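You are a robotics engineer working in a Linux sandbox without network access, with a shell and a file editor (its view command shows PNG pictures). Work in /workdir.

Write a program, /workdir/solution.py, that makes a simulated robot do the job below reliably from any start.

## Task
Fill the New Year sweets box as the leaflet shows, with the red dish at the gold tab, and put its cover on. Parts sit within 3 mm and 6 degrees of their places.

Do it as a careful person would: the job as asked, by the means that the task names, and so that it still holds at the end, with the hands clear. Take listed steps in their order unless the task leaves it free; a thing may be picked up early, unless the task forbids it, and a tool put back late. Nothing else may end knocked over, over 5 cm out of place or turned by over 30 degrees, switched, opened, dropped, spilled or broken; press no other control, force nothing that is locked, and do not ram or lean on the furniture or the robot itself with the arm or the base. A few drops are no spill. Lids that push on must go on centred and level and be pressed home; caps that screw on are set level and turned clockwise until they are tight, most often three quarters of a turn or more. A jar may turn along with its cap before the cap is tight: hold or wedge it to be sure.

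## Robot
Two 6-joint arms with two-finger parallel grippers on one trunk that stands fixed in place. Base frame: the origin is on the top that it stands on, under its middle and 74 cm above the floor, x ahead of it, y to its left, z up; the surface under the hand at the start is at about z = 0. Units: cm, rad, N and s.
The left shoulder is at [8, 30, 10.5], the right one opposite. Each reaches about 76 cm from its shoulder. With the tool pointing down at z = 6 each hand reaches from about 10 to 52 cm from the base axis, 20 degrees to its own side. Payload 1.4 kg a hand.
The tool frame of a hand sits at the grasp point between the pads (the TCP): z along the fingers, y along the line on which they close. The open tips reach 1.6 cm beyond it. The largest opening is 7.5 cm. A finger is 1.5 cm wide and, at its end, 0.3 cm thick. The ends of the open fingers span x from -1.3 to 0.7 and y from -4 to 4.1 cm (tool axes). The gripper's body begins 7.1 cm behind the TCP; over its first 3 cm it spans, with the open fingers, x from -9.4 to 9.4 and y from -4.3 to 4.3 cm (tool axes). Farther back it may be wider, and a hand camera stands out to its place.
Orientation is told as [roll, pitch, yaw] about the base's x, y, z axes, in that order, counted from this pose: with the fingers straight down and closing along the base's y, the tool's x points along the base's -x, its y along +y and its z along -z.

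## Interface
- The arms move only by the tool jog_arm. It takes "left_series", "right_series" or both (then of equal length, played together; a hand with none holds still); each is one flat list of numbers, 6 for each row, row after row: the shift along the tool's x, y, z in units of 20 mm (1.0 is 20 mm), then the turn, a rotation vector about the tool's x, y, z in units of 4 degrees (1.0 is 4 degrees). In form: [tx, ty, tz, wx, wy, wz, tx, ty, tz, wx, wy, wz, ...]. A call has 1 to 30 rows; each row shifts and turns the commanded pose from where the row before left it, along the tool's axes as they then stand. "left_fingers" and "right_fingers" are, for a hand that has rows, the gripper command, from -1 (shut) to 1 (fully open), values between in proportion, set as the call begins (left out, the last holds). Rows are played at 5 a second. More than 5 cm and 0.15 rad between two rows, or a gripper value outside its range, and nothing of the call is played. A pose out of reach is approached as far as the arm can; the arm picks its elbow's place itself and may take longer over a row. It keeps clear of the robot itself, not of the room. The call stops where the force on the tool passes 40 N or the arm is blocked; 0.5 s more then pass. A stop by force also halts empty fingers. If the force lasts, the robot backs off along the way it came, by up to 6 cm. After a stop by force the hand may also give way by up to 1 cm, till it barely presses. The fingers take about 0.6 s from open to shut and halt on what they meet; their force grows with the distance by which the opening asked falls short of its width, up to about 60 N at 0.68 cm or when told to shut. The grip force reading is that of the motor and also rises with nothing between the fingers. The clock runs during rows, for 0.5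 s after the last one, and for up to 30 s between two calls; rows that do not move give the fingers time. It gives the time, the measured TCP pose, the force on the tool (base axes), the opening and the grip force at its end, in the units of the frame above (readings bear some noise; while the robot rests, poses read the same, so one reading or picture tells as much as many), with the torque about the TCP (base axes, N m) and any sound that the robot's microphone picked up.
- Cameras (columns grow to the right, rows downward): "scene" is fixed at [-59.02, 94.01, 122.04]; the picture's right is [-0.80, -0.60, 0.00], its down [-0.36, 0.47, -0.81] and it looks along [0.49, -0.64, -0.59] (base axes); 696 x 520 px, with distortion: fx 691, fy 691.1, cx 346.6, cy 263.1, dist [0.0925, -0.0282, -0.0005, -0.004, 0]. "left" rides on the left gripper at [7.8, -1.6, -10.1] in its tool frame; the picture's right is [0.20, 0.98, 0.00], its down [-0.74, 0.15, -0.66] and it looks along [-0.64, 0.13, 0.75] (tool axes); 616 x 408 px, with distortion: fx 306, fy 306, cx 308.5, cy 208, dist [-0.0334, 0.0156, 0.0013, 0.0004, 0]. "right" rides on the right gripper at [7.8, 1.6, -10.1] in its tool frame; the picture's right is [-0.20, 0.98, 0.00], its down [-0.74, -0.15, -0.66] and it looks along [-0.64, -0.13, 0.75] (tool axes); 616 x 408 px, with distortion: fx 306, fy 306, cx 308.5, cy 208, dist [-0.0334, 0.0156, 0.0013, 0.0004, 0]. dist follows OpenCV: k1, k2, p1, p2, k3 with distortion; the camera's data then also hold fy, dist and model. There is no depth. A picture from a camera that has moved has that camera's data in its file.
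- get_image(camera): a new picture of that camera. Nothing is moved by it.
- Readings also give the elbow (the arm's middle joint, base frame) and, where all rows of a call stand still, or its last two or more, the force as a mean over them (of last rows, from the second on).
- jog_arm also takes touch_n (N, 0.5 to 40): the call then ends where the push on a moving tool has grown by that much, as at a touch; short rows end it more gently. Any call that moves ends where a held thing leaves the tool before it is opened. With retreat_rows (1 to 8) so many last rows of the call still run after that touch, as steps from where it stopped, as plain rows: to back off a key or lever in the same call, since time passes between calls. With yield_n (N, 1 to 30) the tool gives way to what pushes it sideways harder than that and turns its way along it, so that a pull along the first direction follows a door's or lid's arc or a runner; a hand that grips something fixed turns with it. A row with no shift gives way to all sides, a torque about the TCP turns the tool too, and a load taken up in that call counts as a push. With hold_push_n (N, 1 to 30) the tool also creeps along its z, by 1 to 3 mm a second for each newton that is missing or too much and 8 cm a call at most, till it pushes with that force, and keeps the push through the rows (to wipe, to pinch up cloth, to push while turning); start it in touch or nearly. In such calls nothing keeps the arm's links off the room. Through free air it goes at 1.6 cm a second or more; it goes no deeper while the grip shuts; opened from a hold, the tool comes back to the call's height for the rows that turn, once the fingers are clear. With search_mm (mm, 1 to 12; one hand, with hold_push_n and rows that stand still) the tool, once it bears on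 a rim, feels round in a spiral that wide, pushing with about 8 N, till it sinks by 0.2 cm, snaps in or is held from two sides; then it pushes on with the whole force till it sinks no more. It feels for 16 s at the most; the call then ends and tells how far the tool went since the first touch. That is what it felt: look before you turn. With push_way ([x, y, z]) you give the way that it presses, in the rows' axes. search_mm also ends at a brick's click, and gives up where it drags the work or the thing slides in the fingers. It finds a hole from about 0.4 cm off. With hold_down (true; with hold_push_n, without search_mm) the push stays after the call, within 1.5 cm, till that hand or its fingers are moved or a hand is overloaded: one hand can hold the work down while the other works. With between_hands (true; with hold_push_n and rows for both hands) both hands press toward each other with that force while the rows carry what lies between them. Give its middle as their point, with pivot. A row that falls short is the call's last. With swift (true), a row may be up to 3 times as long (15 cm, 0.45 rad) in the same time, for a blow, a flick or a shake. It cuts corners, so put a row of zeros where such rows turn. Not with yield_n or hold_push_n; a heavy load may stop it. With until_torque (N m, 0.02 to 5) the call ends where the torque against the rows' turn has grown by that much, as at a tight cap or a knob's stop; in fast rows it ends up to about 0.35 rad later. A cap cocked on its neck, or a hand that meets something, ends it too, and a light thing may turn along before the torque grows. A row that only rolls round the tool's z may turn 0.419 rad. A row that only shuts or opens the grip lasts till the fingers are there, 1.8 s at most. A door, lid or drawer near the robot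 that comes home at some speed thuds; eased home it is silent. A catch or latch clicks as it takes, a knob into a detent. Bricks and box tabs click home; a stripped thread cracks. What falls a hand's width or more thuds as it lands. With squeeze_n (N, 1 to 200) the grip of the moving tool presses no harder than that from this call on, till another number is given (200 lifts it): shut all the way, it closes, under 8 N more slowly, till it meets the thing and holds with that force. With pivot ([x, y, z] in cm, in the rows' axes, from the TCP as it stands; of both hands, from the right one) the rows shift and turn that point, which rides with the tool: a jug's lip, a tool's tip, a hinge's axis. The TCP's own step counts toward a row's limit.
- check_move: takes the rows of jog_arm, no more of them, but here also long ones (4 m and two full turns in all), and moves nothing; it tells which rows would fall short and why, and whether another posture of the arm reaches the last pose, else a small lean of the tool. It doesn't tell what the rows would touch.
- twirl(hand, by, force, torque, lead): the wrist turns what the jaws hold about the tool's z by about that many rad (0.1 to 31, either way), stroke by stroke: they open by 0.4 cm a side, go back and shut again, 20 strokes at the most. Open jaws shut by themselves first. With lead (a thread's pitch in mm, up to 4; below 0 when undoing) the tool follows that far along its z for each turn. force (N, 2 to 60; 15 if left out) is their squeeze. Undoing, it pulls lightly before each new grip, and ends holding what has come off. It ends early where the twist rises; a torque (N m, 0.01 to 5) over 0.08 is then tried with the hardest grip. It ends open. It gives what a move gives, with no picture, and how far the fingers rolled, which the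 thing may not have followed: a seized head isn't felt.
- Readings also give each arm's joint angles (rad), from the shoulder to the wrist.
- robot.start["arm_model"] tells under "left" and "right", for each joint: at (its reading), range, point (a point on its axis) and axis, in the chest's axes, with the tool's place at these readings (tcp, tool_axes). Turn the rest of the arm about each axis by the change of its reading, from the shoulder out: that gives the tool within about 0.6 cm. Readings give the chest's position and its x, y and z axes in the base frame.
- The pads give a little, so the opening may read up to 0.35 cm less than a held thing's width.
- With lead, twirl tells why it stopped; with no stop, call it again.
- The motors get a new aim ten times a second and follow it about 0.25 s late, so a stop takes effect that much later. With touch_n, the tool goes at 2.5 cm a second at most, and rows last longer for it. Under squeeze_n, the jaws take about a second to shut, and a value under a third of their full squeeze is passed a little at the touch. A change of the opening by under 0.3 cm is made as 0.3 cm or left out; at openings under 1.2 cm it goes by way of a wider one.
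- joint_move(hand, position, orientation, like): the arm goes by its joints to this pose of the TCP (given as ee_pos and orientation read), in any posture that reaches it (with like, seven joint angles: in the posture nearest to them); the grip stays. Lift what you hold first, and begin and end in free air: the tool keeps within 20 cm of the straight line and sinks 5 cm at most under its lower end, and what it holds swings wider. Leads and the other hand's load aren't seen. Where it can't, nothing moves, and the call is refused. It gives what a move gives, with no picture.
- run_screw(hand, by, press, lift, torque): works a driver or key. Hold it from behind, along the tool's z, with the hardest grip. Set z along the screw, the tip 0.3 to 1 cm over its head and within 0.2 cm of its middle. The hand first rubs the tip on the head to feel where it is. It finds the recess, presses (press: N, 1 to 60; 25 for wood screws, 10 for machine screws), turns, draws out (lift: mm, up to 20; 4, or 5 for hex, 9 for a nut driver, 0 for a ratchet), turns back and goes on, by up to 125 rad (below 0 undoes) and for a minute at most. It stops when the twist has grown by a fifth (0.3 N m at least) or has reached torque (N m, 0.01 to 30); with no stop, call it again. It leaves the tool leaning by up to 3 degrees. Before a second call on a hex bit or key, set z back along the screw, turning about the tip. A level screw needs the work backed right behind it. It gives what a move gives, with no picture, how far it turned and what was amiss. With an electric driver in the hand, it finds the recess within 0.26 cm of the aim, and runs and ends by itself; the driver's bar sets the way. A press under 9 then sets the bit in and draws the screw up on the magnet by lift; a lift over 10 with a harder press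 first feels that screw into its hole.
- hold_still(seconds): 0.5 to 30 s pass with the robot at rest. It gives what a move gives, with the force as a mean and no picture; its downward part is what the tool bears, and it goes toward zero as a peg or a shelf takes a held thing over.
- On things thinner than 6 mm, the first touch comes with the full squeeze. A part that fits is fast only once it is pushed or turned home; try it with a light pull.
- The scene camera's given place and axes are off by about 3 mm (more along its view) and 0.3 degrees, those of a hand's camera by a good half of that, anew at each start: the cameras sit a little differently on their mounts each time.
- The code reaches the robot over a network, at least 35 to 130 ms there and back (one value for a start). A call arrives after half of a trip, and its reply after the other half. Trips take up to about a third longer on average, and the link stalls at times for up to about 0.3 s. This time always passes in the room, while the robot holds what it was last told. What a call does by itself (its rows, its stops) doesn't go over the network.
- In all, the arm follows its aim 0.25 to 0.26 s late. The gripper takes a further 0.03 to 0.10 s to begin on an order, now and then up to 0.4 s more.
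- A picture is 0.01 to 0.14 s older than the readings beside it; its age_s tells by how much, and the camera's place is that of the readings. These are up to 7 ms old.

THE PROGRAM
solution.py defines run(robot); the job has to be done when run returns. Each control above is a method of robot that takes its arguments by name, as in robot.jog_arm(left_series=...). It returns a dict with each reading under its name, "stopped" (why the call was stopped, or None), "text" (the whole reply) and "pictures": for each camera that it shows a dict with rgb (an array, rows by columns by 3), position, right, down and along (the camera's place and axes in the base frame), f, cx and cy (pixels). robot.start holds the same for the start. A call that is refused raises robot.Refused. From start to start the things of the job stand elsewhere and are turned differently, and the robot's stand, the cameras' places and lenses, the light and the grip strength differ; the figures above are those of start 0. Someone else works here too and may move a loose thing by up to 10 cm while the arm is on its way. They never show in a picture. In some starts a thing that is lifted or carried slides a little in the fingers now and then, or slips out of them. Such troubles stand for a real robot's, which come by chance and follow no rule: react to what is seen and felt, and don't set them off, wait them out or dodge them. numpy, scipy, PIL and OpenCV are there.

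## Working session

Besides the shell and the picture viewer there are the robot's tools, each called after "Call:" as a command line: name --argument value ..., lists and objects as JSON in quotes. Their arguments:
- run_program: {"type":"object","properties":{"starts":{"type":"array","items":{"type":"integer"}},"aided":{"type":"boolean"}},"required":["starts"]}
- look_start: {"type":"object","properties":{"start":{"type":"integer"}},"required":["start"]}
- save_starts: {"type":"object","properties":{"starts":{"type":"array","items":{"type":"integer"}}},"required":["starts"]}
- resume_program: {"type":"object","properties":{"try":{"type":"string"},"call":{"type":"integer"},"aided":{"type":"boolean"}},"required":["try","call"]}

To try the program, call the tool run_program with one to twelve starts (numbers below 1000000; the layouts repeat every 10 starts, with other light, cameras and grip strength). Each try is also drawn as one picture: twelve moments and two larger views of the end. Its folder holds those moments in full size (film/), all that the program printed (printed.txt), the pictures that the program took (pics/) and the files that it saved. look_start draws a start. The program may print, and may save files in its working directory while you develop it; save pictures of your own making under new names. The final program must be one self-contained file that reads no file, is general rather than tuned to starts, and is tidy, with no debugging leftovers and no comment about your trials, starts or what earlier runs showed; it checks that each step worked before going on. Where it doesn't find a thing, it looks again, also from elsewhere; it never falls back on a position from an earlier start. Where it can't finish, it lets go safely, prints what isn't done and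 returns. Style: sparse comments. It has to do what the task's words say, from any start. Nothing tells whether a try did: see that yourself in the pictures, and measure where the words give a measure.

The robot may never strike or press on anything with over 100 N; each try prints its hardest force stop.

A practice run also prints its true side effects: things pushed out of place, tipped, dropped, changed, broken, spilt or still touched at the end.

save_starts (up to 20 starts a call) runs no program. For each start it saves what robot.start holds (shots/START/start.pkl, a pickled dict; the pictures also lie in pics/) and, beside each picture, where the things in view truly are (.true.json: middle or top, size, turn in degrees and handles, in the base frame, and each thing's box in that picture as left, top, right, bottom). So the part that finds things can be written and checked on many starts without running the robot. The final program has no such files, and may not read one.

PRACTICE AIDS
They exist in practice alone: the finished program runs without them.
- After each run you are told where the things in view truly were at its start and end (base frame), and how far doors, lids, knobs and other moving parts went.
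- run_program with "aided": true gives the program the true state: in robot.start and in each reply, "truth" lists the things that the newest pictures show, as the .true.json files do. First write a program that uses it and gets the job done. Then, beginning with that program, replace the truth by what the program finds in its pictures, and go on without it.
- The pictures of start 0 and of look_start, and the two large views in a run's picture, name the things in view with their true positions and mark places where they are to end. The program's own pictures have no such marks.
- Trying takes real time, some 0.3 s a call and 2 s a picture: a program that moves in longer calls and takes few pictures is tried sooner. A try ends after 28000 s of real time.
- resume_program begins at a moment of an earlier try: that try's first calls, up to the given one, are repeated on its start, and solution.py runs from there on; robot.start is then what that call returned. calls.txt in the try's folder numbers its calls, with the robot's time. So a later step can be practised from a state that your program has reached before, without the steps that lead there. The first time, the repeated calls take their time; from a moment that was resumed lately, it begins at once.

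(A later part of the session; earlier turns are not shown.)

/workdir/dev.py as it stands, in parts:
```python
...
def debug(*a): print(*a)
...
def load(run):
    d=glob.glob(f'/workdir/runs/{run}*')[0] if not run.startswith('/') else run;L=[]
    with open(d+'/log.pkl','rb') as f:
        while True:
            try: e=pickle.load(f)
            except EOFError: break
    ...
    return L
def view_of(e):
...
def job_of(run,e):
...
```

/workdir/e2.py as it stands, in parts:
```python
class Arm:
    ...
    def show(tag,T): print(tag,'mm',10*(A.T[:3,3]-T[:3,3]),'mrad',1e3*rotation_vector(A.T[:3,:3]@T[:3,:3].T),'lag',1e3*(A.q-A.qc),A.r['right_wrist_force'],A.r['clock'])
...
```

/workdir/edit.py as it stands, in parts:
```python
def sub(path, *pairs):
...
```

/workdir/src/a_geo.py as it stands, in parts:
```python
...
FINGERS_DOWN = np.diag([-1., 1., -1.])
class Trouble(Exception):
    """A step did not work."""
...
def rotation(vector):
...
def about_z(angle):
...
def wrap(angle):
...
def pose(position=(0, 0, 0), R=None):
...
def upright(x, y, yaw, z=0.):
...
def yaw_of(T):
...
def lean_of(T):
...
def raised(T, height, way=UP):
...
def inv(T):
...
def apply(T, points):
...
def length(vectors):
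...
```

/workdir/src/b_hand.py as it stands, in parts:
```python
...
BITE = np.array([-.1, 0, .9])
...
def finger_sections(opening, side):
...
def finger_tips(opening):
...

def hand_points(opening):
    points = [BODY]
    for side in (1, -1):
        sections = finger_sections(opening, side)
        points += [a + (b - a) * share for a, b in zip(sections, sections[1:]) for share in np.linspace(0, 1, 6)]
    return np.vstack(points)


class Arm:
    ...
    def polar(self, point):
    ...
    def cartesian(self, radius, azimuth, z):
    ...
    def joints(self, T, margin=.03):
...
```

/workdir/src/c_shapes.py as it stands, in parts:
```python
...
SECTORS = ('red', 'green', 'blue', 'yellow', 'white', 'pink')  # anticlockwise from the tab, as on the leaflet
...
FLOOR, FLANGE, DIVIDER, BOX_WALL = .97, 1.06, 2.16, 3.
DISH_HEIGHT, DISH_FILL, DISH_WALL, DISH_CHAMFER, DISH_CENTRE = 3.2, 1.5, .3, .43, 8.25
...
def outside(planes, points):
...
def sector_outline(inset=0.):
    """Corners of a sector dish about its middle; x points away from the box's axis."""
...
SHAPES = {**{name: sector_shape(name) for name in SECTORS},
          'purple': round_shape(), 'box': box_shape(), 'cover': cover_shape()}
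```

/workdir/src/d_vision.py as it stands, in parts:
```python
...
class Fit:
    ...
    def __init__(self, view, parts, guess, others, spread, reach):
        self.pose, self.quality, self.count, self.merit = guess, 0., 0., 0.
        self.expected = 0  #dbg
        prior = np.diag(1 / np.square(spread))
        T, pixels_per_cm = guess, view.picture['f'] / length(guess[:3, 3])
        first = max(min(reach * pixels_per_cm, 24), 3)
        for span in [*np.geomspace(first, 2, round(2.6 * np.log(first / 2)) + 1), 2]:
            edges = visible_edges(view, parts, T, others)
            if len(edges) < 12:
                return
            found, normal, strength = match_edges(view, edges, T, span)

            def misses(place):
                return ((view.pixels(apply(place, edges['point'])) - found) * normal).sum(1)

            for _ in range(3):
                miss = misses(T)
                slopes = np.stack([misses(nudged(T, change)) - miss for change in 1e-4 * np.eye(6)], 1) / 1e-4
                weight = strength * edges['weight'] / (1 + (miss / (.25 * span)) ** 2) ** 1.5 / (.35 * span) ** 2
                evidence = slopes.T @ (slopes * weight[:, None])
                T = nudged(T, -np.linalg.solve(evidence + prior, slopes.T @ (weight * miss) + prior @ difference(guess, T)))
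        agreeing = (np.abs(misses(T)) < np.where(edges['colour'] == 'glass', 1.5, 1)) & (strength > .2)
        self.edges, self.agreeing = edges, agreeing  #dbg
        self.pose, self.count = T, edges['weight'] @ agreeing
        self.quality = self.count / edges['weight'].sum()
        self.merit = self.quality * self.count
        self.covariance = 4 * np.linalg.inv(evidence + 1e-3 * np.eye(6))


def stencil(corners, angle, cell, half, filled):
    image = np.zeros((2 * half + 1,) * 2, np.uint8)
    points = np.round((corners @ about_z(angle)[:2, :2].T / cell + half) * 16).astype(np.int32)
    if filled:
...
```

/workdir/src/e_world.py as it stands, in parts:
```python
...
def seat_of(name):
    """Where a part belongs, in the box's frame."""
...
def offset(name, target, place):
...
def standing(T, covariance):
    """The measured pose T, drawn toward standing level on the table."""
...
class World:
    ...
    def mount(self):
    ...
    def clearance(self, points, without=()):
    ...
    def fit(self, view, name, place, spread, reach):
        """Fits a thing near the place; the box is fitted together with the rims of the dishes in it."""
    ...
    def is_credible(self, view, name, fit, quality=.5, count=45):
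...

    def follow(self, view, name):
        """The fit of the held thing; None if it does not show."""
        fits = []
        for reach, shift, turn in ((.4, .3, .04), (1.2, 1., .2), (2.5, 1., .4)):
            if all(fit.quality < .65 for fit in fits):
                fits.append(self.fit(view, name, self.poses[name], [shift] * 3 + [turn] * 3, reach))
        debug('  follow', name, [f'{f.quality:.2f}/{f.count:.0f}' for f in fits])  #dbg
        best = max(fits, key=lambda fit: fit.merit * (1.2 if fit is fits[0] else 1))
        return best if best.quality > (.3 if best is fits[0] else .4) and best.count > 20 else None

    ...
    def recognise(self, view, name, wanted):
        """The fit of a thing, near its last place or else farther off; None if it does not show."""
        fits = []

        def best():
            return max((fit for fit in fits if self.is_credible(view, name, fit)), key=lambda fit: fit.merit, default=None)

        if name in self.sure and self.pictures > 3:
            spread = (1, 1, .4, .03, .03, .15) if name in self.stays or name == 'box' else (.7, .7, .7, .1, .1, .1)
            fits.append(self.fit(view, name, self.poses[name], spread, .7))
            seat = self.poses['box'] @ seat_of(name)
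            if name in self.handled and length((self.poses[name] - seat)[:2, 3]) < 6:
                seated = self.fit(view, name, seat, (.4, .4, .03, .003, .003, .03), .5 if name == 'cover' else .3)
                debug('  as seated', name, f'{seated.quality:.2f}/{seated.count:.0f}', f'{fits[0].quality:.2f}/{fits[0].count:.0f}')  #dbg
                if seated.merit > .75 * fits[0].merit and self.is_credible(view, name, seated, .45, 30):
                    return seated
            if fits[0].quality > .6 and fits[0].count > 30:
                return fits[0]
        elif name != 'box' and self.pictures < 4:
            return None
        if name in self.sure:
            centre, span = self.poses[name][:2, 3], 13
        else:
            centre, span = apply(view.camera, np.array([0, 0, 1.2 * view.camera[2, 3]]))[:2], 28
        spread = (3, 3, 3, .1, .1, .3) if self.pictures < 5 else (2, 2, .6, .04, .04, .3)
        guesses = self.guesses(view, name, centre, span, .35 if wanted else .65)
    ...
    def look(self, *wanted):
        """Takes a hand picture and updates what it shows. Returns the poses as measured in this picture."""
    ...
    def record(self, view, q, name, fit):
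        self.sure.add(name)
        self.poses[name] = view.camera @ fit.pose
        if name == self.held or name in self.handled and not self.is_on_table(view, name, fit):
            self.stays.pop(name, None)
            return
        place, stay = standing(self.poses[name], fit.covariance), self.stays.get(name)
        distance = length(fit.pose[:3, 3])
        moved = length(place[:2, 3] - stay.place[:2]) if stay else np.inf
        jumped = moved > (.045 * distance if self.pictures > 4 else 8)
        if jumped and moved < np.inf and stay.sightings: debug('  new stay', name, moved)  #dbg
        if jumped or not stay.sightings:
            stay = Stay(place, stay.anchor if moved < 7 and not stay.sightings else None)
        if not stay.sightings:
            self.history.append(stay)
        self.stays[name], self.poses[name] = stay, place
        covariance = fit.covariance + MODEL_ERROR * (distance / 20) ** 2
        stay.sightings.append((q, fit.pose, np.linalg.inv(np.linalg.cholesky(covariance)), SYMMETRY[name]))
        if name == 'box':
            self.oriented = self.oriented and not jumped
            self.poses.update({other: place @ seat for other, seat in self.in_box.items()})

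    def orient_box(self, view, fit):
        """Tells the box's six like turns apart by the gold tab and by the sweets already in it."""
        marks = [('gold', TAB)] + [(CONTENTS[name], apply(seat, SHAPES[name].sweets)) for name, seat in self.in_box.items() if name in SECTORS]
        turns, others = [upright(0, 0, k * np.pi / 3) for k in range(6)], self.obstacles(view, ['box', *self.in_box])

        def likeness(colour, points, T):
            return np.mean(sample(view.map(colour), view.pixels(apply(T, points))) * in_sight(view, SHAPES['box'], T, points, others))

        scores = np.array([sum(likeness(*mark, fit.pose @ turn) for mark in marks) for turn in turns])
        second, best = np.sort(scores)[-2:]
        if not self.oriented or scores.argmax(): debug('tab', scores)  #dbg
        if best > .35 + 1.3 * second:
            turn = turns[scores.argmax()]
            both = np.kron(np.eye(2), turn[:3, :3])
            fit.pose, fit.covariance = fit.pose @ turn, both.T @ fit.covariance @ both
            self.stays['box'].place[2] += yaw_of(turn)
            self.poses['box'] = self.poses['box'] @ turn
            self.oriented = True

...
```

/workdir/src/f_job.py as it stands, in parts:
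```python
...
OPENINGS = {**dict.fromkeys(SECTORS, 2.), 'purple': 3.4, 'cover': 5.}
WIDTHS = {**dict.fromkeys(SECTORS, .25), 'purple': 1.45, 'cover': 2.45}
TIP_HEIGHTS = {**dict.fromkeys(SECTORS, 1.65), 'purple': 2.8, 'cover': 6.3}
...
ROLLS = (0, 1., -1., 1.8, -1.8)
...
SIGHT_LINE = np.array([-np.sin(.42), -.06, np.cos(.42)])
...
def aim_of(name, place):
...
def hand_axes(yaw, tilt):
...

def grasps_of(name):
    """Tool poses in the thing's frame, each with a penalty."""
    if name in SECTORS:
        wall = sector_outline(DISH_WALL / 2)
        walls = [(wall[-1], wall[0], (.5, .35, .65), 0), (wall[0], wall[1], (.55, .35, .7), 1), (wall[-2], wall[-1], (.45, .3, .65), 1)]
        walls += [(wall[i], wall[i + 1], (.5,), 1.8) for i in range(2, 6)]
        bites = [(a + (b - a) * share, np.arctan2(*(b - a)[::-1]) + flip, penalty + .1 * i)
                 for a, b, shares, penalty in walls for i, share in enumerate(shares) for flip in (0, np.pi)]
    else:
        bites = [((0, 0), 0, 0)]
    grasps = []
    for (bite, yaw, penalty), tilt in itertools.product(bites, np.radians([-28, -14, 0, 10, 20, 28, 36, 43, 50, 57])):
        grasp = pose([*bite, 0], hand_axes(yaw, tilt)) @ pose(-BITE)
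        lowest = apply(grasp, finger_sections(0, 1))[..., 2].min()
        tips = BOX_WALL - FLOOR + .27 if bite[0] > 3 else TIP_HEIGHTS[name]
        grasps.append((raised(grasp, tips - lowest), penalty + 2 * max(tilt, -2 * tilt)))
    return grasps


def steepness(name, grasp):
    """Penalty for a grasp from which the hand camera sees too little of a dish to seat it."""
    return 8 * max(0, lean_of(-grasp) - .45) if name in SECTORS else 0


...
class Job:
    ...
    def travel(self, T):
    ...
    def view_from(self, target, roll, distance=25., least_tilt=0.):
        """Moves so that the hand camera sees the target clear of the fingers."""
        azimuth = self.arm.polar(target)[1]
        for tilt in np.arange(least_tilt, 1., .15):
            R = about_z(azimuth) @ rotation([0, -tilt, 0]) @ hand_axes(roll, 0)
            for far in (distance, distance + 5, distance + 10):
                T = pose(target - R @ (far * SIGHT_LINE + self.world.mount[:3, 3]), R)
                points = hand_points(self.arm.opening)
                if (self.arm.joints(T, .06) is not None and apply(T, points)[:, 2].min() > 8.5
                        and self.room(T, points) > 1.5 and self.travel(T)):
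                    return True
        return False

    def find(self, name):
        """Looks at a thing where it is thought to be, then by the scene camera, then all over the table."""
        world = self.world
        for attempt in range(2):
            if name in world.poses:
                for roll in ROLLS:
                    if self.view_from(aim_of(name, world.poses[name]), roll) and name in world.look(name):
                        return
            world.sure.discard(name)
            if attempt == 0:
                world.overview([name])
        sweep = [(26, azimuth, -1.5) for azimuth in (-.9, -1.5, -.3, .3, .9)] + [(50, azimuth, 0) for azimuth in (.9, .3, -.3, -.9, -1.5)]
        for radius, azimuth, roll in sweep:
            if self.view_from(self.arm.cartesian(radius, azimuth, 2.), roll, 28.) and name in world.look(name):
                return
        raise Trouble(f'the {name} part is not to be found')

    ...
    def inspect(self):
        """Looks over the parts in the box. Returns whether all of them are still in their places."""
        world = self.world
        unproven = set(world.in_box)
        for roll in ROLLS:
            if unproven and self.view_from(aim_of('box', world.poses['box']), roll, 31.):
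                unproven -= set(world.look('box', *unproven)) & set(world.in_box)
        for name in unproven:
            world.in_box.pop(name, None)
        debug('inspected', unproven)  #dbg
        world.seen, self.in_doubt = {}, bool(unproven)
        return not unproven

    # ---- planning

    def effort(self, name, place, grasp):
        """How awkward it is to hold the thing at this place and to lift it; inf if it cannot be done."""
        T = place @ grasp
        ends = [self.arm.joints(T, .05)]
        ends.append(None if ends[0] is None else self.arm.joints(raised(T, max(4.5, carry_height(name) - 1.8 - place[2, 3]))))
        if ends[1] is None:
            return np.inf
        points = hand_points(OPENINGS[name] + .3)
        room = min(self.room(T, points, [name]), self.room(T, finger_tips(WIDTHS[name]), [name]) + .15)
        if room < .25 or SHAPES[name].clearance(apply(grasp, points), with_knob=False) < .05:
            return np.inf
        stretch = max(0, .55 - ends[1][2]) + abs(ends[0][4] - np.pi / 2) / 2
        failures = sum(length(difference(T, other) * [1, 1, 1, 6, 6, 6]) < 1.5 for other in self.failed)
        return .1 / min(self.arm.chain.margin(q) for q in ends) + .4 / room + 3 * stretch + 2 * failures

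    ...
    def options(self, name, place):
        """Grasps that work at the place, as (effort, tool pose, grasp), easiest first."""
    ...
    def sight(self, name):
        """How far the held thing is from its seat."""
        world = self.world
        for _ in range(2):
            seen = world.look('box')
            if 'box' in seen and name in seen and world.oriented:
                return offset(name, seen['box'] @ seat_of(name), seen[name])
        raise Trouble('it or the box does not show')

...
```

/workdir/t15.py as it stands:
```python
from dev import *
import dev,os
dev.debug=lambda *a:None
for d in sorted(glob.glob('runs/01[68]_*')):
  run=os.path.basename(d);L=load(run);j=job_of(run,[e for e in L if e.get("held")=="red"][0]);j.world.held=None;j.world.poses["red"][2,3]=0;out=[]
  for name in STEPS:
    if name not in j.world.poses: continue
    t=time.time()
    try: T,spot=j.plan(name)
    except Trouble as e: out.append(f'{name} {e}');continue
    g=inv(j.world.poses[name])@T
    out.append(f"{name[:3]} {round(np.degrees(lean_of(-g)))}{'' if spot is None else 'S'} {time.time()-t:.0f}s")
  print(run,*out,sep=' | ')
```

View /tmp/a.png

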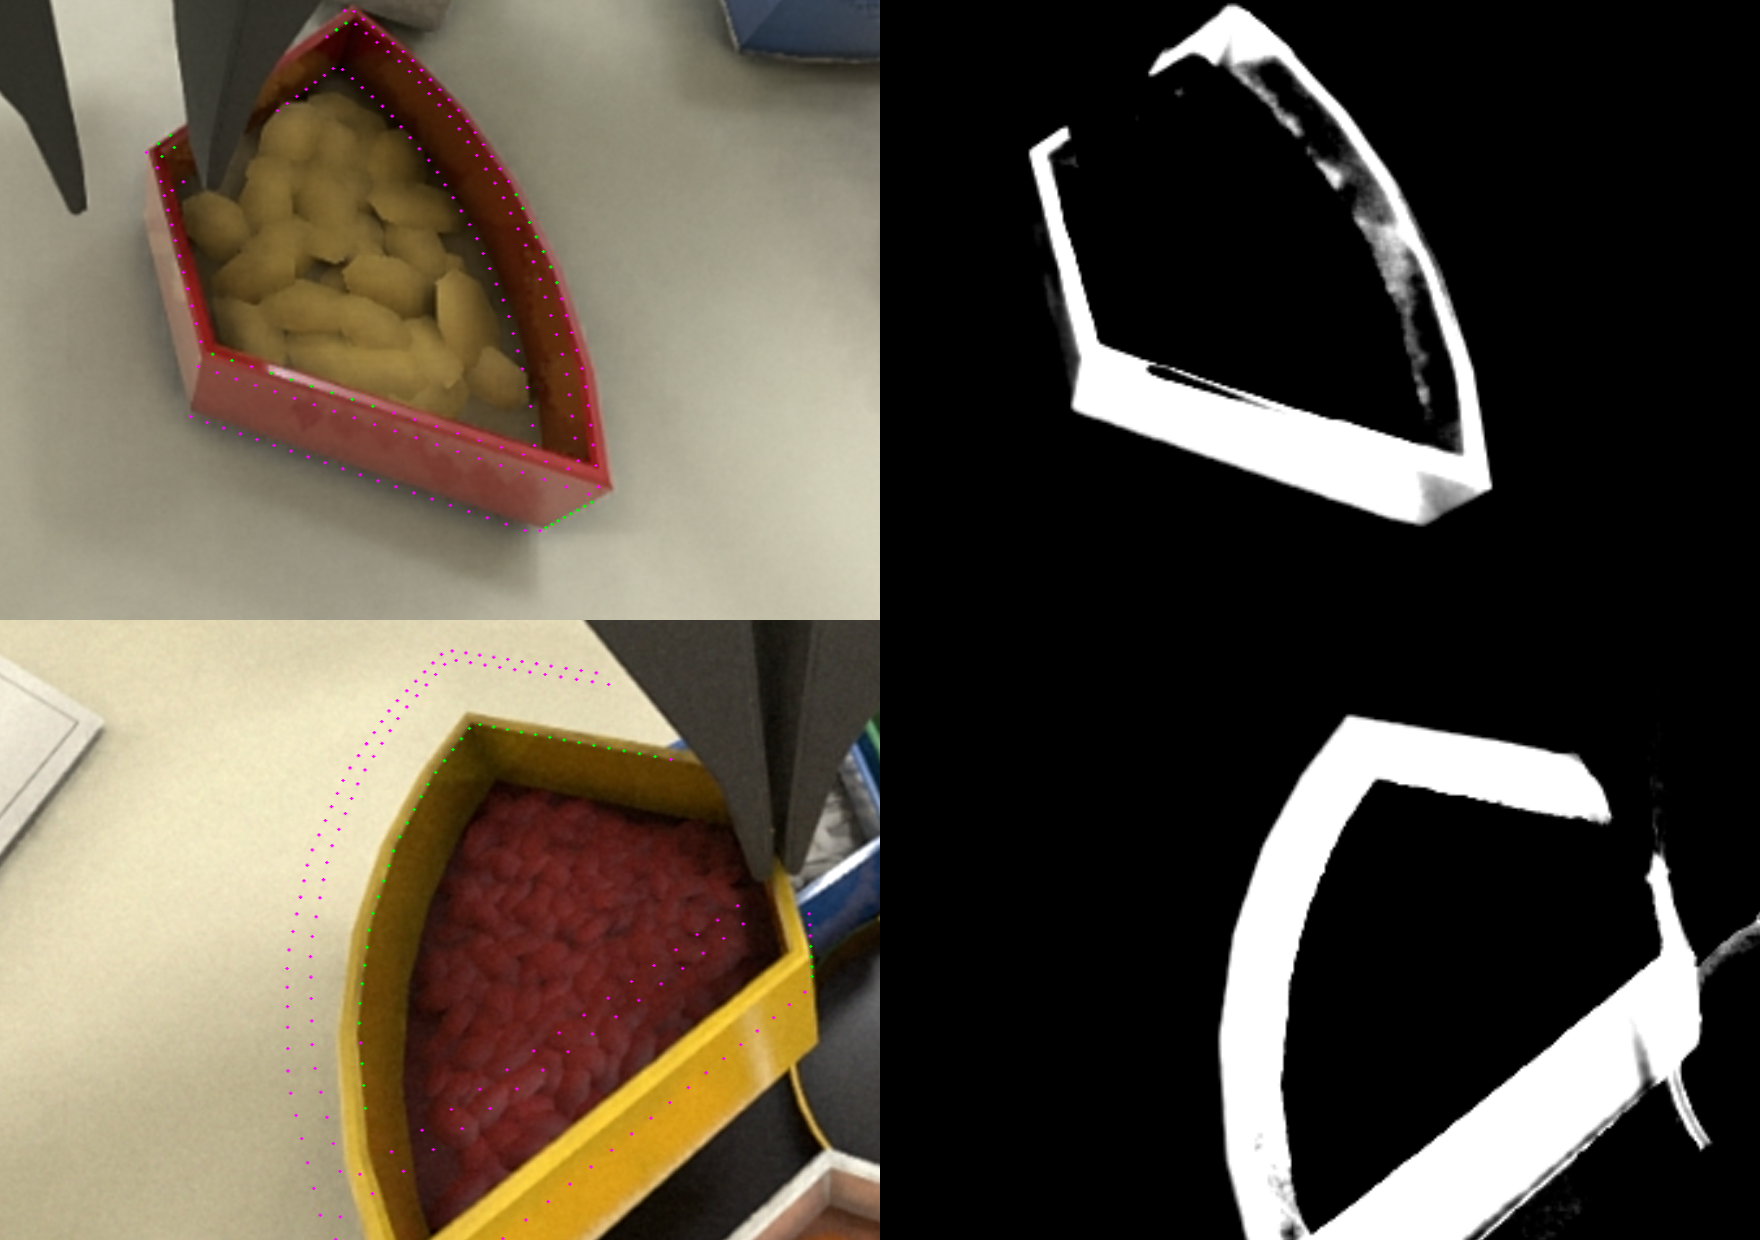

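```bash
cd /workdir; python3 - <<'E'
from dev import *
L=load('020_start47')
for i in (11,12,13,14,15):
    e=L[i]
    if 'red' in e['fits']:
        T=e['camera']@e['fits']['red'][0];print(i,T[:3,3],np.degrees(yaw_of(T)),np.degrees(lean_of(T)),e['poses']['red'][:3,3],np.degrees(yaw_of(e['poses']['red'])))
E
python3 show.py 020_start47 12 13 14 15
```

```text
12 [ 23.32 -67.36   0.28] 78.15261046425071 0.9956537025661301 [ 23.31 -67.25   0.  ] 78.04921203459976
13 [ 23.21 -66.68   0.37] 78.47082270953184 1.6513858594378237 [ 23.27 -67.1    0.  ] 78.0701850905732
14 [ 22.59 -65.91   0.3 ] 90.10160240031108 0.3526532053206916 [ 22.61 -65.95   0.  ] 90.1620589674245
15 [ 22.44 -66.2    0.22] 89.5716868102208 1.0949850976870066 [ 22.5  -66.07   0.  ] 89.63720105258182
```

View /tmp/a.png

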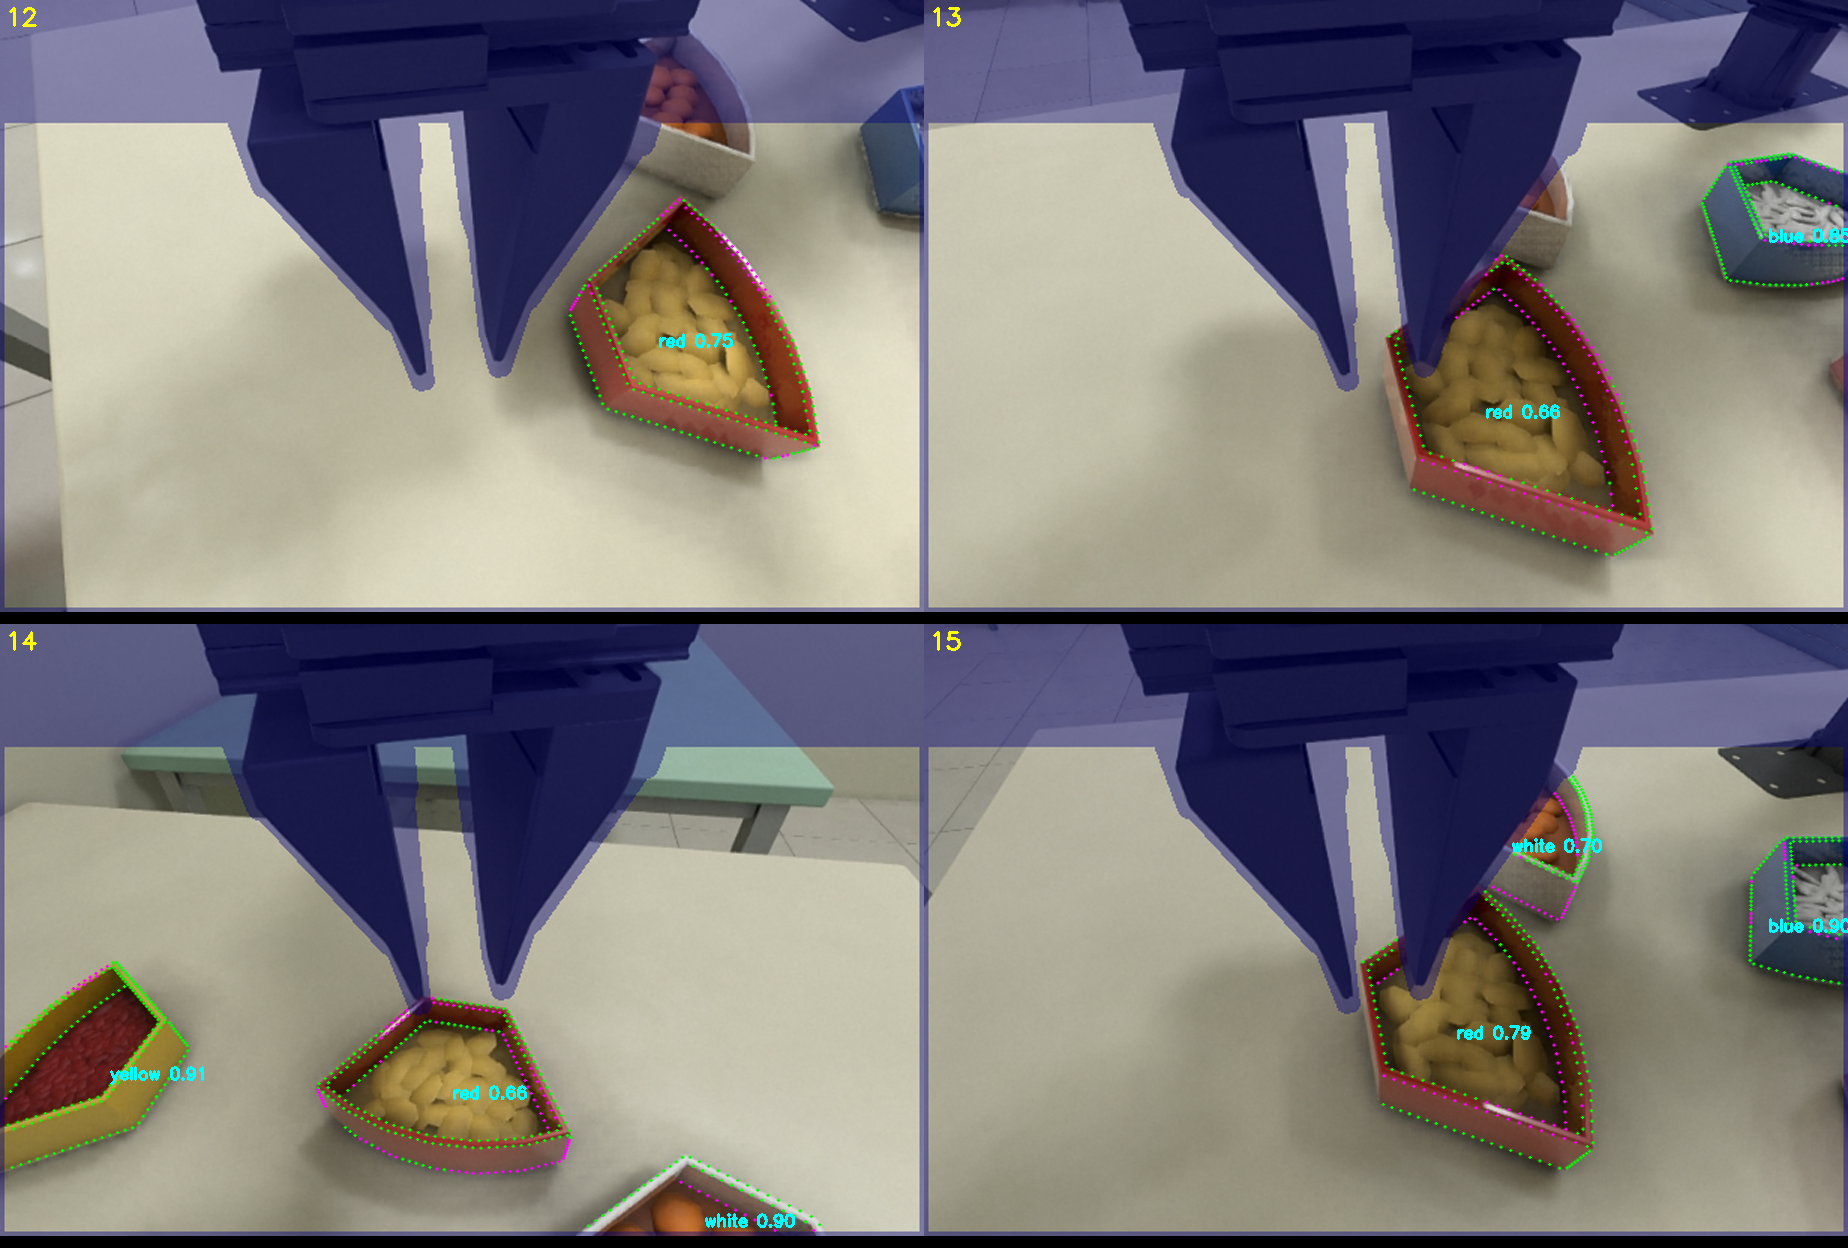

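```bash
cd /workdir; cat > t16.py <<'E'
from dev import *
S=SHAPES['red']
def fine(o):
    P=[]
    for side in(1,-1):
        s=finger_sections(o,side);P+=[a+(b-a)*t for a,b in zip(s,s[1:]) for t in np.linspace(0,1,60)]
    return np.vstack(P)
G=grasps_of('red')
for i in range(0,len(G),10):
    row=[]
    for g,p in G[i:i+10]:
        P=apply(g,fine(.3));P=P[(P[:,2]<3.2)&(outside(S.outer,P)<-.2)]
        d=-(P[:,:2]@S.inner[0].T-S.inner[1]);own=np.abs(S.inner[0]@g[:2,1])>.95
        own=np.abs(S.inner[0]@g[:2,1])>.8 if i<180 else own
        row.append(f"{d[:,~own].min():5.2f}/{S.clearance(apply(g,hand_points(2.3)),False):5.2f}")
    g=G[i+2][0];print(g[:2,3],round(np.degrees(yaw_of(g@pose(R=FINGERS_DOWN)))),*row)
E
python3 t16.py; grep -h "^pick" runs/0{19,20}_*/debug.txt | grep -v "purple\|cover" | sed 's/.*grasp//; s/lean.*//' | sort | uniq -c | sort -rn
```

```text
[-3.6  0.1] -90 -0.10/-0.00 -0.05/ 0.15  0.46/ 0.15  0.80/ 0.15  0.80/ 0.15  0.71/ 0.15  0.60/ 0.15  0.48/ 0.15  0.27/ 0.15  0.01/ 0.15
[-3.6 -0.1] 90 -0.10/-0.00 -0.05/ 0.15  0.46/ 0.15  0.80/ 0.15  0.80/ 0.15  0.71/ 0.15  0.60/ 0.15  0.48/ 0.15  0.27/ 0.15  0.01/ 0.15
[-3.6   0.76] -90 -0.07/-0.01  0.27/ 0.15  0.39/ 0.15  0.33/ 0.15  0.23/ 0.15  0.14/ 0.15  0.03/ 0.15 -0.09/ 0.15 -0.08/ 0.15 -0.09/ 0.11
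[-3.6   0.56] 90 -0.08/ 0.00 -0.08/ 0.07 -0.08/ 0.15  0.23/ 0.15  0.43/ 0.15  0.54/ 0.15  0.60/ 0.15  0.59/ 0.15  0.57/ 0.15  0.56/ 0.15
[-3.6  -0.56] -90 -0.08/ 0.00 -0.08/ 0.07 -0.08/ 0.15  0.23/ 0.15  0.43/ 0.15  0.54/ 0.15  0.60/ 0.15  0.59/ 0.15  0.57/ 0.15  0.56/ 0.15
[-3.6  -0.76] 90 -0.07/-0.01  0.27/ 0.15  0.39/ 0.15  0.33/ 0.15  0.23/ 0.15  0.14/ 0.15  0.03/ 0.15 -0.09/ 0.15 -0.08/ 0.15 -0.09/ 0.11
[-0.49 -4.  ] -30 -0.04/-0.00  0.65/ 0.15  1.23/ 0.15  1.63/ 0.15  1.85/ 0.15  1.98/ 0.15  1.89/ 0.15  1.78/ 0.15  1.57/ 0.15  1.30/ 0.15
[-0.31 -4.1 ] 150  0.07/ 0.15  1.24/ 0.15  1.75/ 0.15  1.72/ 0.15  1.60/ 0.15  1.50/ 0.15  1.37/ 0.15  1.23/ 0.15  0.99/ 0.15  0.68/ 0.15
[-1.65 -3.32] -30  0.62/ 0.15  0.97/ 0.15  1.09/ 0.15  1.03/ 0.15  0.93/ 0.15  0.84/ 0.15  0.73/ 0.15  0.62/ 0.15  0.40/ 0.15  0.14/ 0.15
[-1.48 -3.42] 150 -0.08/-0.05  0.08/ 0.15  0.59/ 0.15  0.93/ 0.15  1.13/ 0.15  1.24/ 0.15  1.30/ 0.15  1.29/ 0.15  1.27/ 0.15  1.26/ 0.15
[ 0.38 -4.5 ] -30 -0.07/-0.01 -0.07/-0.09  0.23/ 0.15  0.63/ 0.15  0.85/ 0.15  0.98/ 0.15  1.05/ 0.15  1.05/ 0.15  1.02/ 0.15  1.01/ 0.15
[ 0.56 -4.6 ] 150  0.61/ 0.15  0.68/ 0.15  0.82/ 0.15  0.72/ 0.15  0.61/ 0.15  0.50/ 0.15  0.37/ 0.15  0.23/ 0.15 -0.01/-0.00 -0.08/-0.14
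[-0.31  4.1 ] -150  0.07/ 0.15  1.24/ 0.15  1.75/ 0.15  1.72/ 0.15  1.60/ 0.15  1.50/ 0.15  1.37/ 0.15  1.23/ 0.15  0.99/ 0.15  0.68/ 0.15
[-0.49  4.  ] 30 -0.04/-0.00  0.65/ 0.15  1.23/ 0.15  1.63/ 0.15  1.85/ 0.15  1.98/ 0.15  1.89/ 0.15  1.78/ 0.15  1.57/ 0.15  1.30/ 0.15
[0.56 4.6 ] -150  0.61/ 0.15  0.68/ 0.15  0.82/ 0.15  0.72/ 0.15  0.61/ 0.15  0.50/ 0.15  0.37/ 0.15  0.23/ 0.15 -0.01/-0.00 -0.08/-0.14
[0.38 4.5 ] 30 -0.07/-0.01 -0.07/-0.09  0.23/ 0.15  0.63/ 0.15  0.85/ 0.15  0.98/ 0.15  1.05/ 0.15  1.05/ 0.15  1.02/ 0.15  1.01/ 0.15
[-1.48  3.42] -150 -0.08/-0.05  0.08/ 0.15  0.59/ 0.15  0.93/ 0.15  1.13/ 0.15  1.24/ 0.15  1.30/ 0.15  1.29/ 0.15  1.27/ 0.15  1.26/ 0.15
[-1.65  3.32] 30  0.62/ 0.15  0.97/ 0.15  1.09/ 0.15  1.03/ 0.15  0.93/ 0.15  0.84/ 0.15  0.73/ 0.15  0.62/ 0.15  0.40/ 0.15  0.14/ 0.15
[ 3.19 -2.95] 76  0.13/ 0.58  0.18/ 0.80  0.26/ 0.80  0.33/ 0.80  0.37/ 0.80  0.38/ 0.80  0.37/ 0.80  0.69/ 0.80  0.64/ 0.65  0.59/ 0.45
[ 3.23 -2.76] -104  0.22/ 0.28  0.24/ 0.44  0.29/ 0.80  0.30/ 0.80  0.30/ 0.80  0.30/ 0.80  0.29/ 0.80  0.28/ 0.80  0.26/ 0.80  0.23/ 0.77
[ 3.51 -1.06] 85  0.10/ 0.58  0.17/ 0.80  0.25/ 0.80  0.32/ 0.80  0.36/ 0.80  0.37/ 0.80  0.36/ 0.80  0.67/ 0.80  0.62/ 0.80  0.58/ 0.77
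[ 3.53 -0.86] -95  0.21/ 0.58  0.23/ 0.80  0.28/ 0.80  0.28/ 0.80  0.28/ 0.80  0.28/ 0.80  0.28/ 0.80  0.27/ 0.80  0.25/ 0.80  0.22/ 0.77
[3.53 0.86] 95  0.21/ 0.58  0.23/ 0.80  0.28/ 0.80  0.28/ 0.80  0.28/ 0.80  0.28/ 0.80  0.28/ 0.80  0.27/ 0.80  0.25/ 0.80  0.22/ 0.77
[3.51 1.06] -85  0.10/ 0.58  0.17/ 0.80  0.25/ 0.80  0.32/ 0.80  0.36/ 0.80  0.37/ 0.80  0.36/ 0.80  0.67/ 0.80  0.62/ 0.80  0.58/ 0.77
[3.23 2.76] 104  0.22/ 0.28  0.24/ 0.44  0.29/ 0.80  0.30/ 0.80  0.30/ 0.80  0.30/ 0.80  0.29/ 0.80  0.28/ 0.80  0.26/ 0.80  0.23/ 0.77
[3.19 2.95] -76  0.13/ 0.58  0.18/ 0.80  0.26/ 0.80  0.33/ 0.80  0.37/ 0.80  0.38/ 0.80  0.37/ 0.80  0.69/ 0.80  0.64/ 0.65  0.59/ 0.45
     49  [-3.6   0.1   3.25] 0.0 
     37  [-3.6  -0.1   3.25] 0.0 
      9  [-0.49 -4.    3.25] 0.0 
      7  [-3.6  -0.25  3.38] 10.0 
      5  [-3.6   0.25  3.38] 10.0 
      4  [-3.6   0.76  3.25] 0.0 
      4  [ 3.51 -1.06  3.9 ] 0.0 
      3  [-3.6   0.56  3.25] 0.0 
      2  [-3.6  -0.91  3.38] 10.0 
      2  [-3.6   0.91  3.38] 10.0 
      2  [-3.6   0.75  3.37] 50.0 
      2  [-3.6   0.69  3.43] 43.0 
      2  [-3.6   0.51  3.49] 28.0 
      2  [-3.6   0.12  3.32] 14.0 
      2  [-0.93  3.74  3.47] 36.0 
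      2  [-0.49  4.    3.25] 0.0 
      2  [-0.05 -4.25  3.46] 20.0 
      2  [-0.05  4.25  3.46] 20.0 
      2  [ 3.53 -0.86  3.9 ] 0.0 
      2  [ 3.19 -2.95  3.9 ] 0.0 
      2  [ 0.69 -4.68  3.38] 10.0 
      2  [ 0.13 -4.35  3.47] 36.0 
      1  [1.   4.86 3.47] 36.0 
      1  [0.91 4.81 3.49] 28.0 
      1  [0.19 4.39 3.43] 43.0 
      1  [0.13 4.35 3.47] 36.0 
      1  [-3.6  -1.06  3.46] 20.0 
      1  [-3.6  -0.76  3.25] 0.0 
      1  [-3.6  -0.4   3.46] 20.0 
      1  [-1.22 -3.58  3.46] 20.0 
```

```bash
cd /workdir; python3 - <<'E'
from edit import sub
sub('b_hand.py',
 ("def hand_points(opening):","def hand_points(opening, count=9):"),
 ("for share in np.linspace(0, 1, 6)]","for share in np.linspace(0, 1, count)]"))
sub('d_vision.py',
 ("""        self.covariance = 4 * np.linalg.inv(evidence + 1e-3 * np.eye(6))
""","""        self.covariance = 4 * np.linalg.inv(evidence + 1e-3 * np.eye(6))

    def turn(self, angle):
        both = np.kron(np.eye(2), about_z(angle))
        self.pose, self.covariance = self.pose @ upright(0, 0, angle), both.T @ self.covariance @ both
"""))
sub('e_world.py',
 (("    def follow(self, view, name):","        debug('  follow'"),'''    def follow(self, view, name):
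        """The fit of the held thing, which may have slid or swung between the pads; None if it does not show."""
        pads = view.camera @ inv(self.mount) @ pose(BITE)
        fits = [self.fit(view, name, self.poses[name], [.3] * 3 + [.04] * 3, .4)]
        for swing, slide in itertools.product((0, .25, -.25), (0, .7, 1.4)):
            if all(fit.quality < .65 for fit in fits):
                guess = raised(pads @ pose(R=rotation([0, swing, 0])) @ inv(pads) @ self.poses[name], -slide)
                fits.append(self.fit(view, name, guess, [1.] * 3 + [.2] * 3, 1.2))
'''),
 ("""        fits = []

        def best():
            return max((fit for fit in fits if self.is_credible(view, name, fit)), key=lambda fit: fit.merit, default=None)
""","""        fits, near = [], None

        def best():
            return max((fit for fit in fits if self.is_credible(view, name, fit)),
                       key=lambda fit: fit.merit * (1.15 if fit is near else 1), default=None)
"""),
 ("""            fits.append(self.fit(view, name, self.poses[name], spread, .7))
""","""            near = self.fit(view, name, self.poses[name], spread, .7)
            fits.append(near)
"""),
 ("seated.merit > .75 * fits[0].merit","seated.merit > .75 * near.merit"),
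 ("""            if fits[0].quality > .6 and fits[0].count > 30:
                return fits[0]""","""            if near.quality > .6 and near.count > 30:
                return near"""),
 ("""        if jumped or not stay.sightings:
""","""        if name == 'box' and not jumped:
            fit.turn(np.pi / 3 * round(wrap(stay.place[2] - yaw_of(place)) / (np.pi / 3)))
            place = standing(view.camera @ fit.pose, fit.covariance)
        if jumped or not stay.sightings:
"""),
 (("            turn = turns[scores.argmax()]","            self.oriented = True"),"""            angle = scores.argmax() * np.pi / 3
            fit.turn(angle)
            self.stays['box'].place[2] += angle
            self.poses['box'] = self.poses['box'] @ upright(0, 0, angle)
"""))
sub('f_job.py',
 (("def grasps_of(name):","def steepness"),'''def corner_room(name, grasp):
    """How far the fingers, shut on one wall of a dish, stay from its other walls."""
    if name not in SECTORS:
        return np.inf
    (normals, offsets), points = SHAPES[name].inner, apply(grasp, hand_points(DISH_WALL, 50))
    points = points[(points[:, 2] < DISH_HEIGHT) & (outside((normals, offsets), points) < .1)]
    others = np.abs(normals @ grasp[:2, 1]) < .8
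    return -outside((normals[others], offsets[others]), points).max()


@functools.cache
def grasps_of(name):
    """Tool poses in the thing's frame, each with a penalty."""
    if name in SECTORS:
        wall = sector_outline(DISH_WALL / 2)
        walls = [(wall[-1], wall[0], (.33, .43, .57, .67), 0), (wall[0], wall[1], (.35, .55, .7), 1), (wall[-2], wall[-1], (.3, .45, .65), 1)]
        walls += [(wall[i], wall[i + 1], (.5,), 1.6) for i in range(2, 6)]
        bites = [(a + (b - a) * share, np.arctan2(*(b - a)[::-1]) + flip, penalty)
                 for a, b, shares, penalty in walls for share in shares for flip in (0, np.pi)]
    else:
        bites = [((0, 0), 0, 0)]
    grasps = []
    for (bite, yaw, penalty), tilt in itertools.product(bites, np.radians([-28, -14, 0, 10, 20, 28, 36, 43, 50, 57])):
        grasp = pose([*bite, 0], hand_axes(yaw, tilt)) @ pose(-BITE)
        tips = BOX_WALL - FLOOR + .27 if bite[0] > 3 else TIP_HEIGHTS[name]
        grasp = raised(grasp, tips - apply(grasp, finger_sections(0, 1))[..., 2].min())
        room = corner_room(name, grasp)
        if room > .2 and SHAPES[name].clearance(apply(grasp, hand_points(OPENINGS[name] + .3)), with_knob=False) > .05:
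            grasps.append((grasp, penalty + 2 * max(tilt, -2 * tilt) + .15 / room))
    return grasps


'''),
 (("        azimuth = self.arm.polar(target)[1]\n","    def find(self"),'''        (radius, azimuth), points = self.arm.polar(target), hand_points(self.arm.opening)
        for beyond, tilt, farther in itertools.product((0, 4, 8), np.arange(least_tilt, 1., .15), (0, 5, 10, -4)):
            R = about_z(azimuth) @ rotation([0, -tilt, 0]) @ hand_axes(roll, 0)
            middle = self.arm.cartesian(radius + beyond, azimuth, target[2])
            T = pose(middle - R @ ((distance + farther) * SIGHT_LINE + self.world.mount[:3, 3]), R)
            if (self.arm.joints(T, .06) is not None and apply(T, points)[:, 2].min() > 8.5
                    and self.room(T, points) > 1.5 and self.travel(T)):
                return True
        return False

'''),
 (("        unproven = set(world.in_box)\n","    # ---- planning"),'''        seated = set(world.in_box)
        unproven = set(seated)
        for roll in ROLLS[:3]:
            if unproven and self.view_from(aim_of('box', world.poses['box']), roll, 31.):
                unproven -= set(world.look('box', *unproven)) & set(world.in_box)
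        debug('inspected', unproven)  #dbg
        for name in unproven:
            world.in_box.pop(name, None)
            self.find(name)
        world.seen, self.in_doubt = {}, not seated <= set(world.in_box)
        return not self.in_doubt

'''),
 ("""        points = hand_points(OPENINGS[name] + .3)
        room = min(self.room(T, points, [name]), self.room(T, finger_tips(WIDTHS[name]), [name]) + .15)
        if room < .25 or SHAPES[name].clearance(apply(grasp, points), with_knob=False) < .05:
""","""        room = min(self.room(T, hand_points(OPENINGS[name] + .3), [name]), self.room(T, finger_tips(WIDTHS[name]), [name]) + .15)
        if room < .25:
"""),
 ("""                return offset(name, seen['box'] @ seat_of(name), seen[name])
        raise Trouble('it or the box does not show')""","""                miss = offset(name, seen['box'] @ seat_of(name), seen[name])
                if length(miss[:2]) < 2.5 and abs(miss[5]) < .3:
                    return miss
        raise Trouble('it does not show over its seat')"""))
E
./build.sh; python3 - <<'E'
from dev import *
print(len(grasps_of('red')),len(grasps_of('purple')),len(grasps_of('cover')))
for run,i in(('020_start52',64),('020_start52',65),('019_start38',45)):
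    e=load(run)[i];j=job_of(run,e);v=view_of(e);t=time.time();f=j.world.follow(v,e['held']);print(time.time()-t,f and offset(e['held'],e['poses'][e['held']],v.camera@f.pose))
e=load('020_start48')[75];j=job_of('020_start48',e)
j.travel=lambda T:print(T[:3,3],np.degrees(lean_of(-T))) or True
for n,d in(('box',31),('blue',25),('green',25)):
  for r in ROLLS: print(n,r,j.view_from(aim_of(n,j.world.poses[n]),r,d))
E
sed -i 's/01\[68\]_/02[0]_/' t15.py; python3 t15.py
```

```text
226 10 10
  follow yellow ['0.12/16', '0.31/43', '0.98/134']
0.11234021186828613 [-0.17 -0.13 -1.49 -0.04  0.05 -0.  ]
  follow yellow ['0.22/29', '0.34/48', '0.99/135']
0.10442471504211426 [-0.19 -0.12 -1.49 -0.05  0.06 -0.  ]
  follow white ['0.38/42', '0.36/40', '0.38/42', '0.34/41', '0.33/39', '0.37/41', '0.38/43', '0.39/42', '0.36/42', '0.21/21']
0.34888744354248047 [ 0.12  0.13  0.04  0.01 -0.02 -0.02]
[ 24.75 -23.6   15.72] 8.594366926962365
box 0 True
[ 22.94 -26.99  15.9 ] 8.594366926962365
box 1.0 True
[ 21.64 -22.09  15.95] 8.594366926962365
box -1.0 True
[ 25.25 -26.79  16.24] 8.594366926962365
box 1.8 True
[ 23.74 -21.12  16.3 ] 8.594366926962365
box -1.8 True
[ 24.38 -26.35  14.5 ] 0.0
blue 0 True
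[ 21.75 -28.82  14.5 ] 0.0
blue 1.0 True
[ 21.15 -25.18  14.5 ] 0.0
blue -1.0 True
[ 22.99 -27.25  10.85] 0.0
blue 1.8 True
[ 22.49 -26.25  10.85] 0.0
blue -1.8 True
[ 20.1  -18.04  14.5 ] 0.0
green 0 True
[ 18.97 -21.47  14.5 ] 0.0
green 1.0 True
[ 16.71 -18.56  14.5 ] 0.0
green -1.0 True
[ 19.31 -19.5   10.85] 0.0
green 1.8 True
[ 18.39 -18.86  10.85] 0.0
green -1.8 True
020_start39 | red 0 1s | blu 0 1s | gre 0 1s | pin 0 1s | whi 0 1s | yel 20 0s | pur 20 1s | cov 36 0s
020_start40 | red 0 1s | blu 0 0s | gre 0 0s | pin 0 0s | whi 0 0s | yel 20S 3s | pur 20 0s | cov 28 0s
020_start41 | red 0 0s | blu 0 0s | gre 0 0s | pin 0 0s | whi 0 0s | yel 36S 4s | pur 20 1s | cov 50 0s
020_start42 | red 0 0s | blu 0 0s | gre 28S 2s | pin 0 0s | whi 0 0s | yel 50S 2s | pur 20 1s | cov 28 0s
020_start43 | red 10 0s | blu 0 0s | gre 0 0s | pin 0 0s | whi 0 0s | yel 36S 3s | pur 20 1s | cov 36 0s
020_start44 | red 0 0s | blu 0 0s | gre 0 0s | pin 0 0s | whi 0 0s | yel 36S 3s | pur 20 0s | cov 36 0s
020_start45 | red 0 0s | blu 0 0s | gre 0 0s | pin 0 0s | whi 0 0s | yel 36S 2s | pur 20 1s | cov 36 0s
020_start46 | red 10 0s | blu 0 0s | gre 0 0s | pin 0 0s | whi 0 0s | yel 43S 3s | pur 20 1s | cov 43 0s
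020_start47 | red 0 0s | blu 0 0s | gre 0 1s | pin 0 1s | whi 0 0s | yel 10 0s | pur 20 0s | cov 28 0s
020_start48 | red 10 1s | blu 0 1s | gre 20 0s | pin 0 0s | whi 10 0s | yel 20 0s | pur 20 0s | cov 43 0s
020_start49 | red 0 1s | blu 0 0s | gre 0 0s | pin 0 0s | whi 0 0s | yel 20 0s | pur 20 1s | cov 36 0s
020_start52 | red 0 0s | blu 0 1s | gre 28S 2s | pin 0 1s | whi 0 0s | yel 50S 1s | pur 20 1s | cov 28 0s
```

```bash
cd /workdir; cat > t17.py <<'E'
from dev import *
import dev
dev.debug=lambda *a:None
run='020_start41';L=load(run);j=job_of(run,[e for e in L if e.get("held")=="red"][0]);w=j.world;w.held=None
w.poses={'box':w.poses['box']}
for name,az in(('cover',.93),('purple',.7),('yellow',-.8)):
  for r in range(56,76,2):
    out=[]
    for yaw in (np.radians(np.arange(0,360,30)) if name in SECTORS else [0]):
        w.poses[name]=upright(*j.arm.cartesian(r,az,0)[:2],yaw+az)
        o=j.options(name,w.poses[name]);out.append(round(np.degrees(lean_of(-o[0][2]))) if o else None)
    print(name,r,out)
  del w.poses[name]
print(j.arm.chain.limits, j.arm.offsets)
E
python3 t17.py; grep -h "new stay" runs/0*/debug.txt | awk '$4>3.5{print $3}' | sort | uniq -c
```

```text
cover 56 [43]
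cover 58 [43]
cover 60 [50]
cover 62 [50]
cover 64 [57]
cover 66 [57]
cover 68 [None]
cover 70 [None]
cover 72 [None]
cover 74 [None]
purple 56 [36]
purple 58 [36]
purple 60 [43]
purple 62 [43]
purple 64 [50]
purple 66 [57]
purple 68 [57]
purple 70 [None]
purple 72 [None]
purple 74 [None]
yellow 56 [36, 36, 28, 36, 43, 28, 36, 28, 43, 36, 28, 36]
yellow 58 [36, 36, 36, 36, 43, 36, 43, 36, 43, 36, 36, 36]
yellow 60 [43, 43, 43, 43, 50, 36, 50, 36, 50, 43, 43, 43]
yellow 62 [43, 43, 43, 43, 43, 43, 50, 43, 43, 43, 43, 43]
yellow 64 [50, 50, 50, 50, 43, 43, None, 43, 43, 50, 50, 50]
yellow 66 [None, None, 57, 50, 50, 50, None, 50, 50, 50, 57, None]
yellow 68 [None, None, 57, 50, 57, None, None, None, 57, 50, 57, None]
yellow 70 [None, None, None, 57, None, None, None, None, None, 57, None, None]
yellow 72 [None, None, None, None, None, None, None, None, None, None, None, None]
yellow 74 [None, None, None, None, None, None, None, None, None, None, None, None]
[[-2.58  3.02]
 [-1.54  2.06]
 [ 0.03  3.05]
 [-1.54  1.54]
 [ 0.03  3.11]
 [-2.06  2.06]] [-0.    0.01 -0.07  0.05  0.    0.02]
      2 blue
      9 box
      3 cover
      3 green
      1 pink
      3 purple
      5 red
      1 white
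      2 yellow
```

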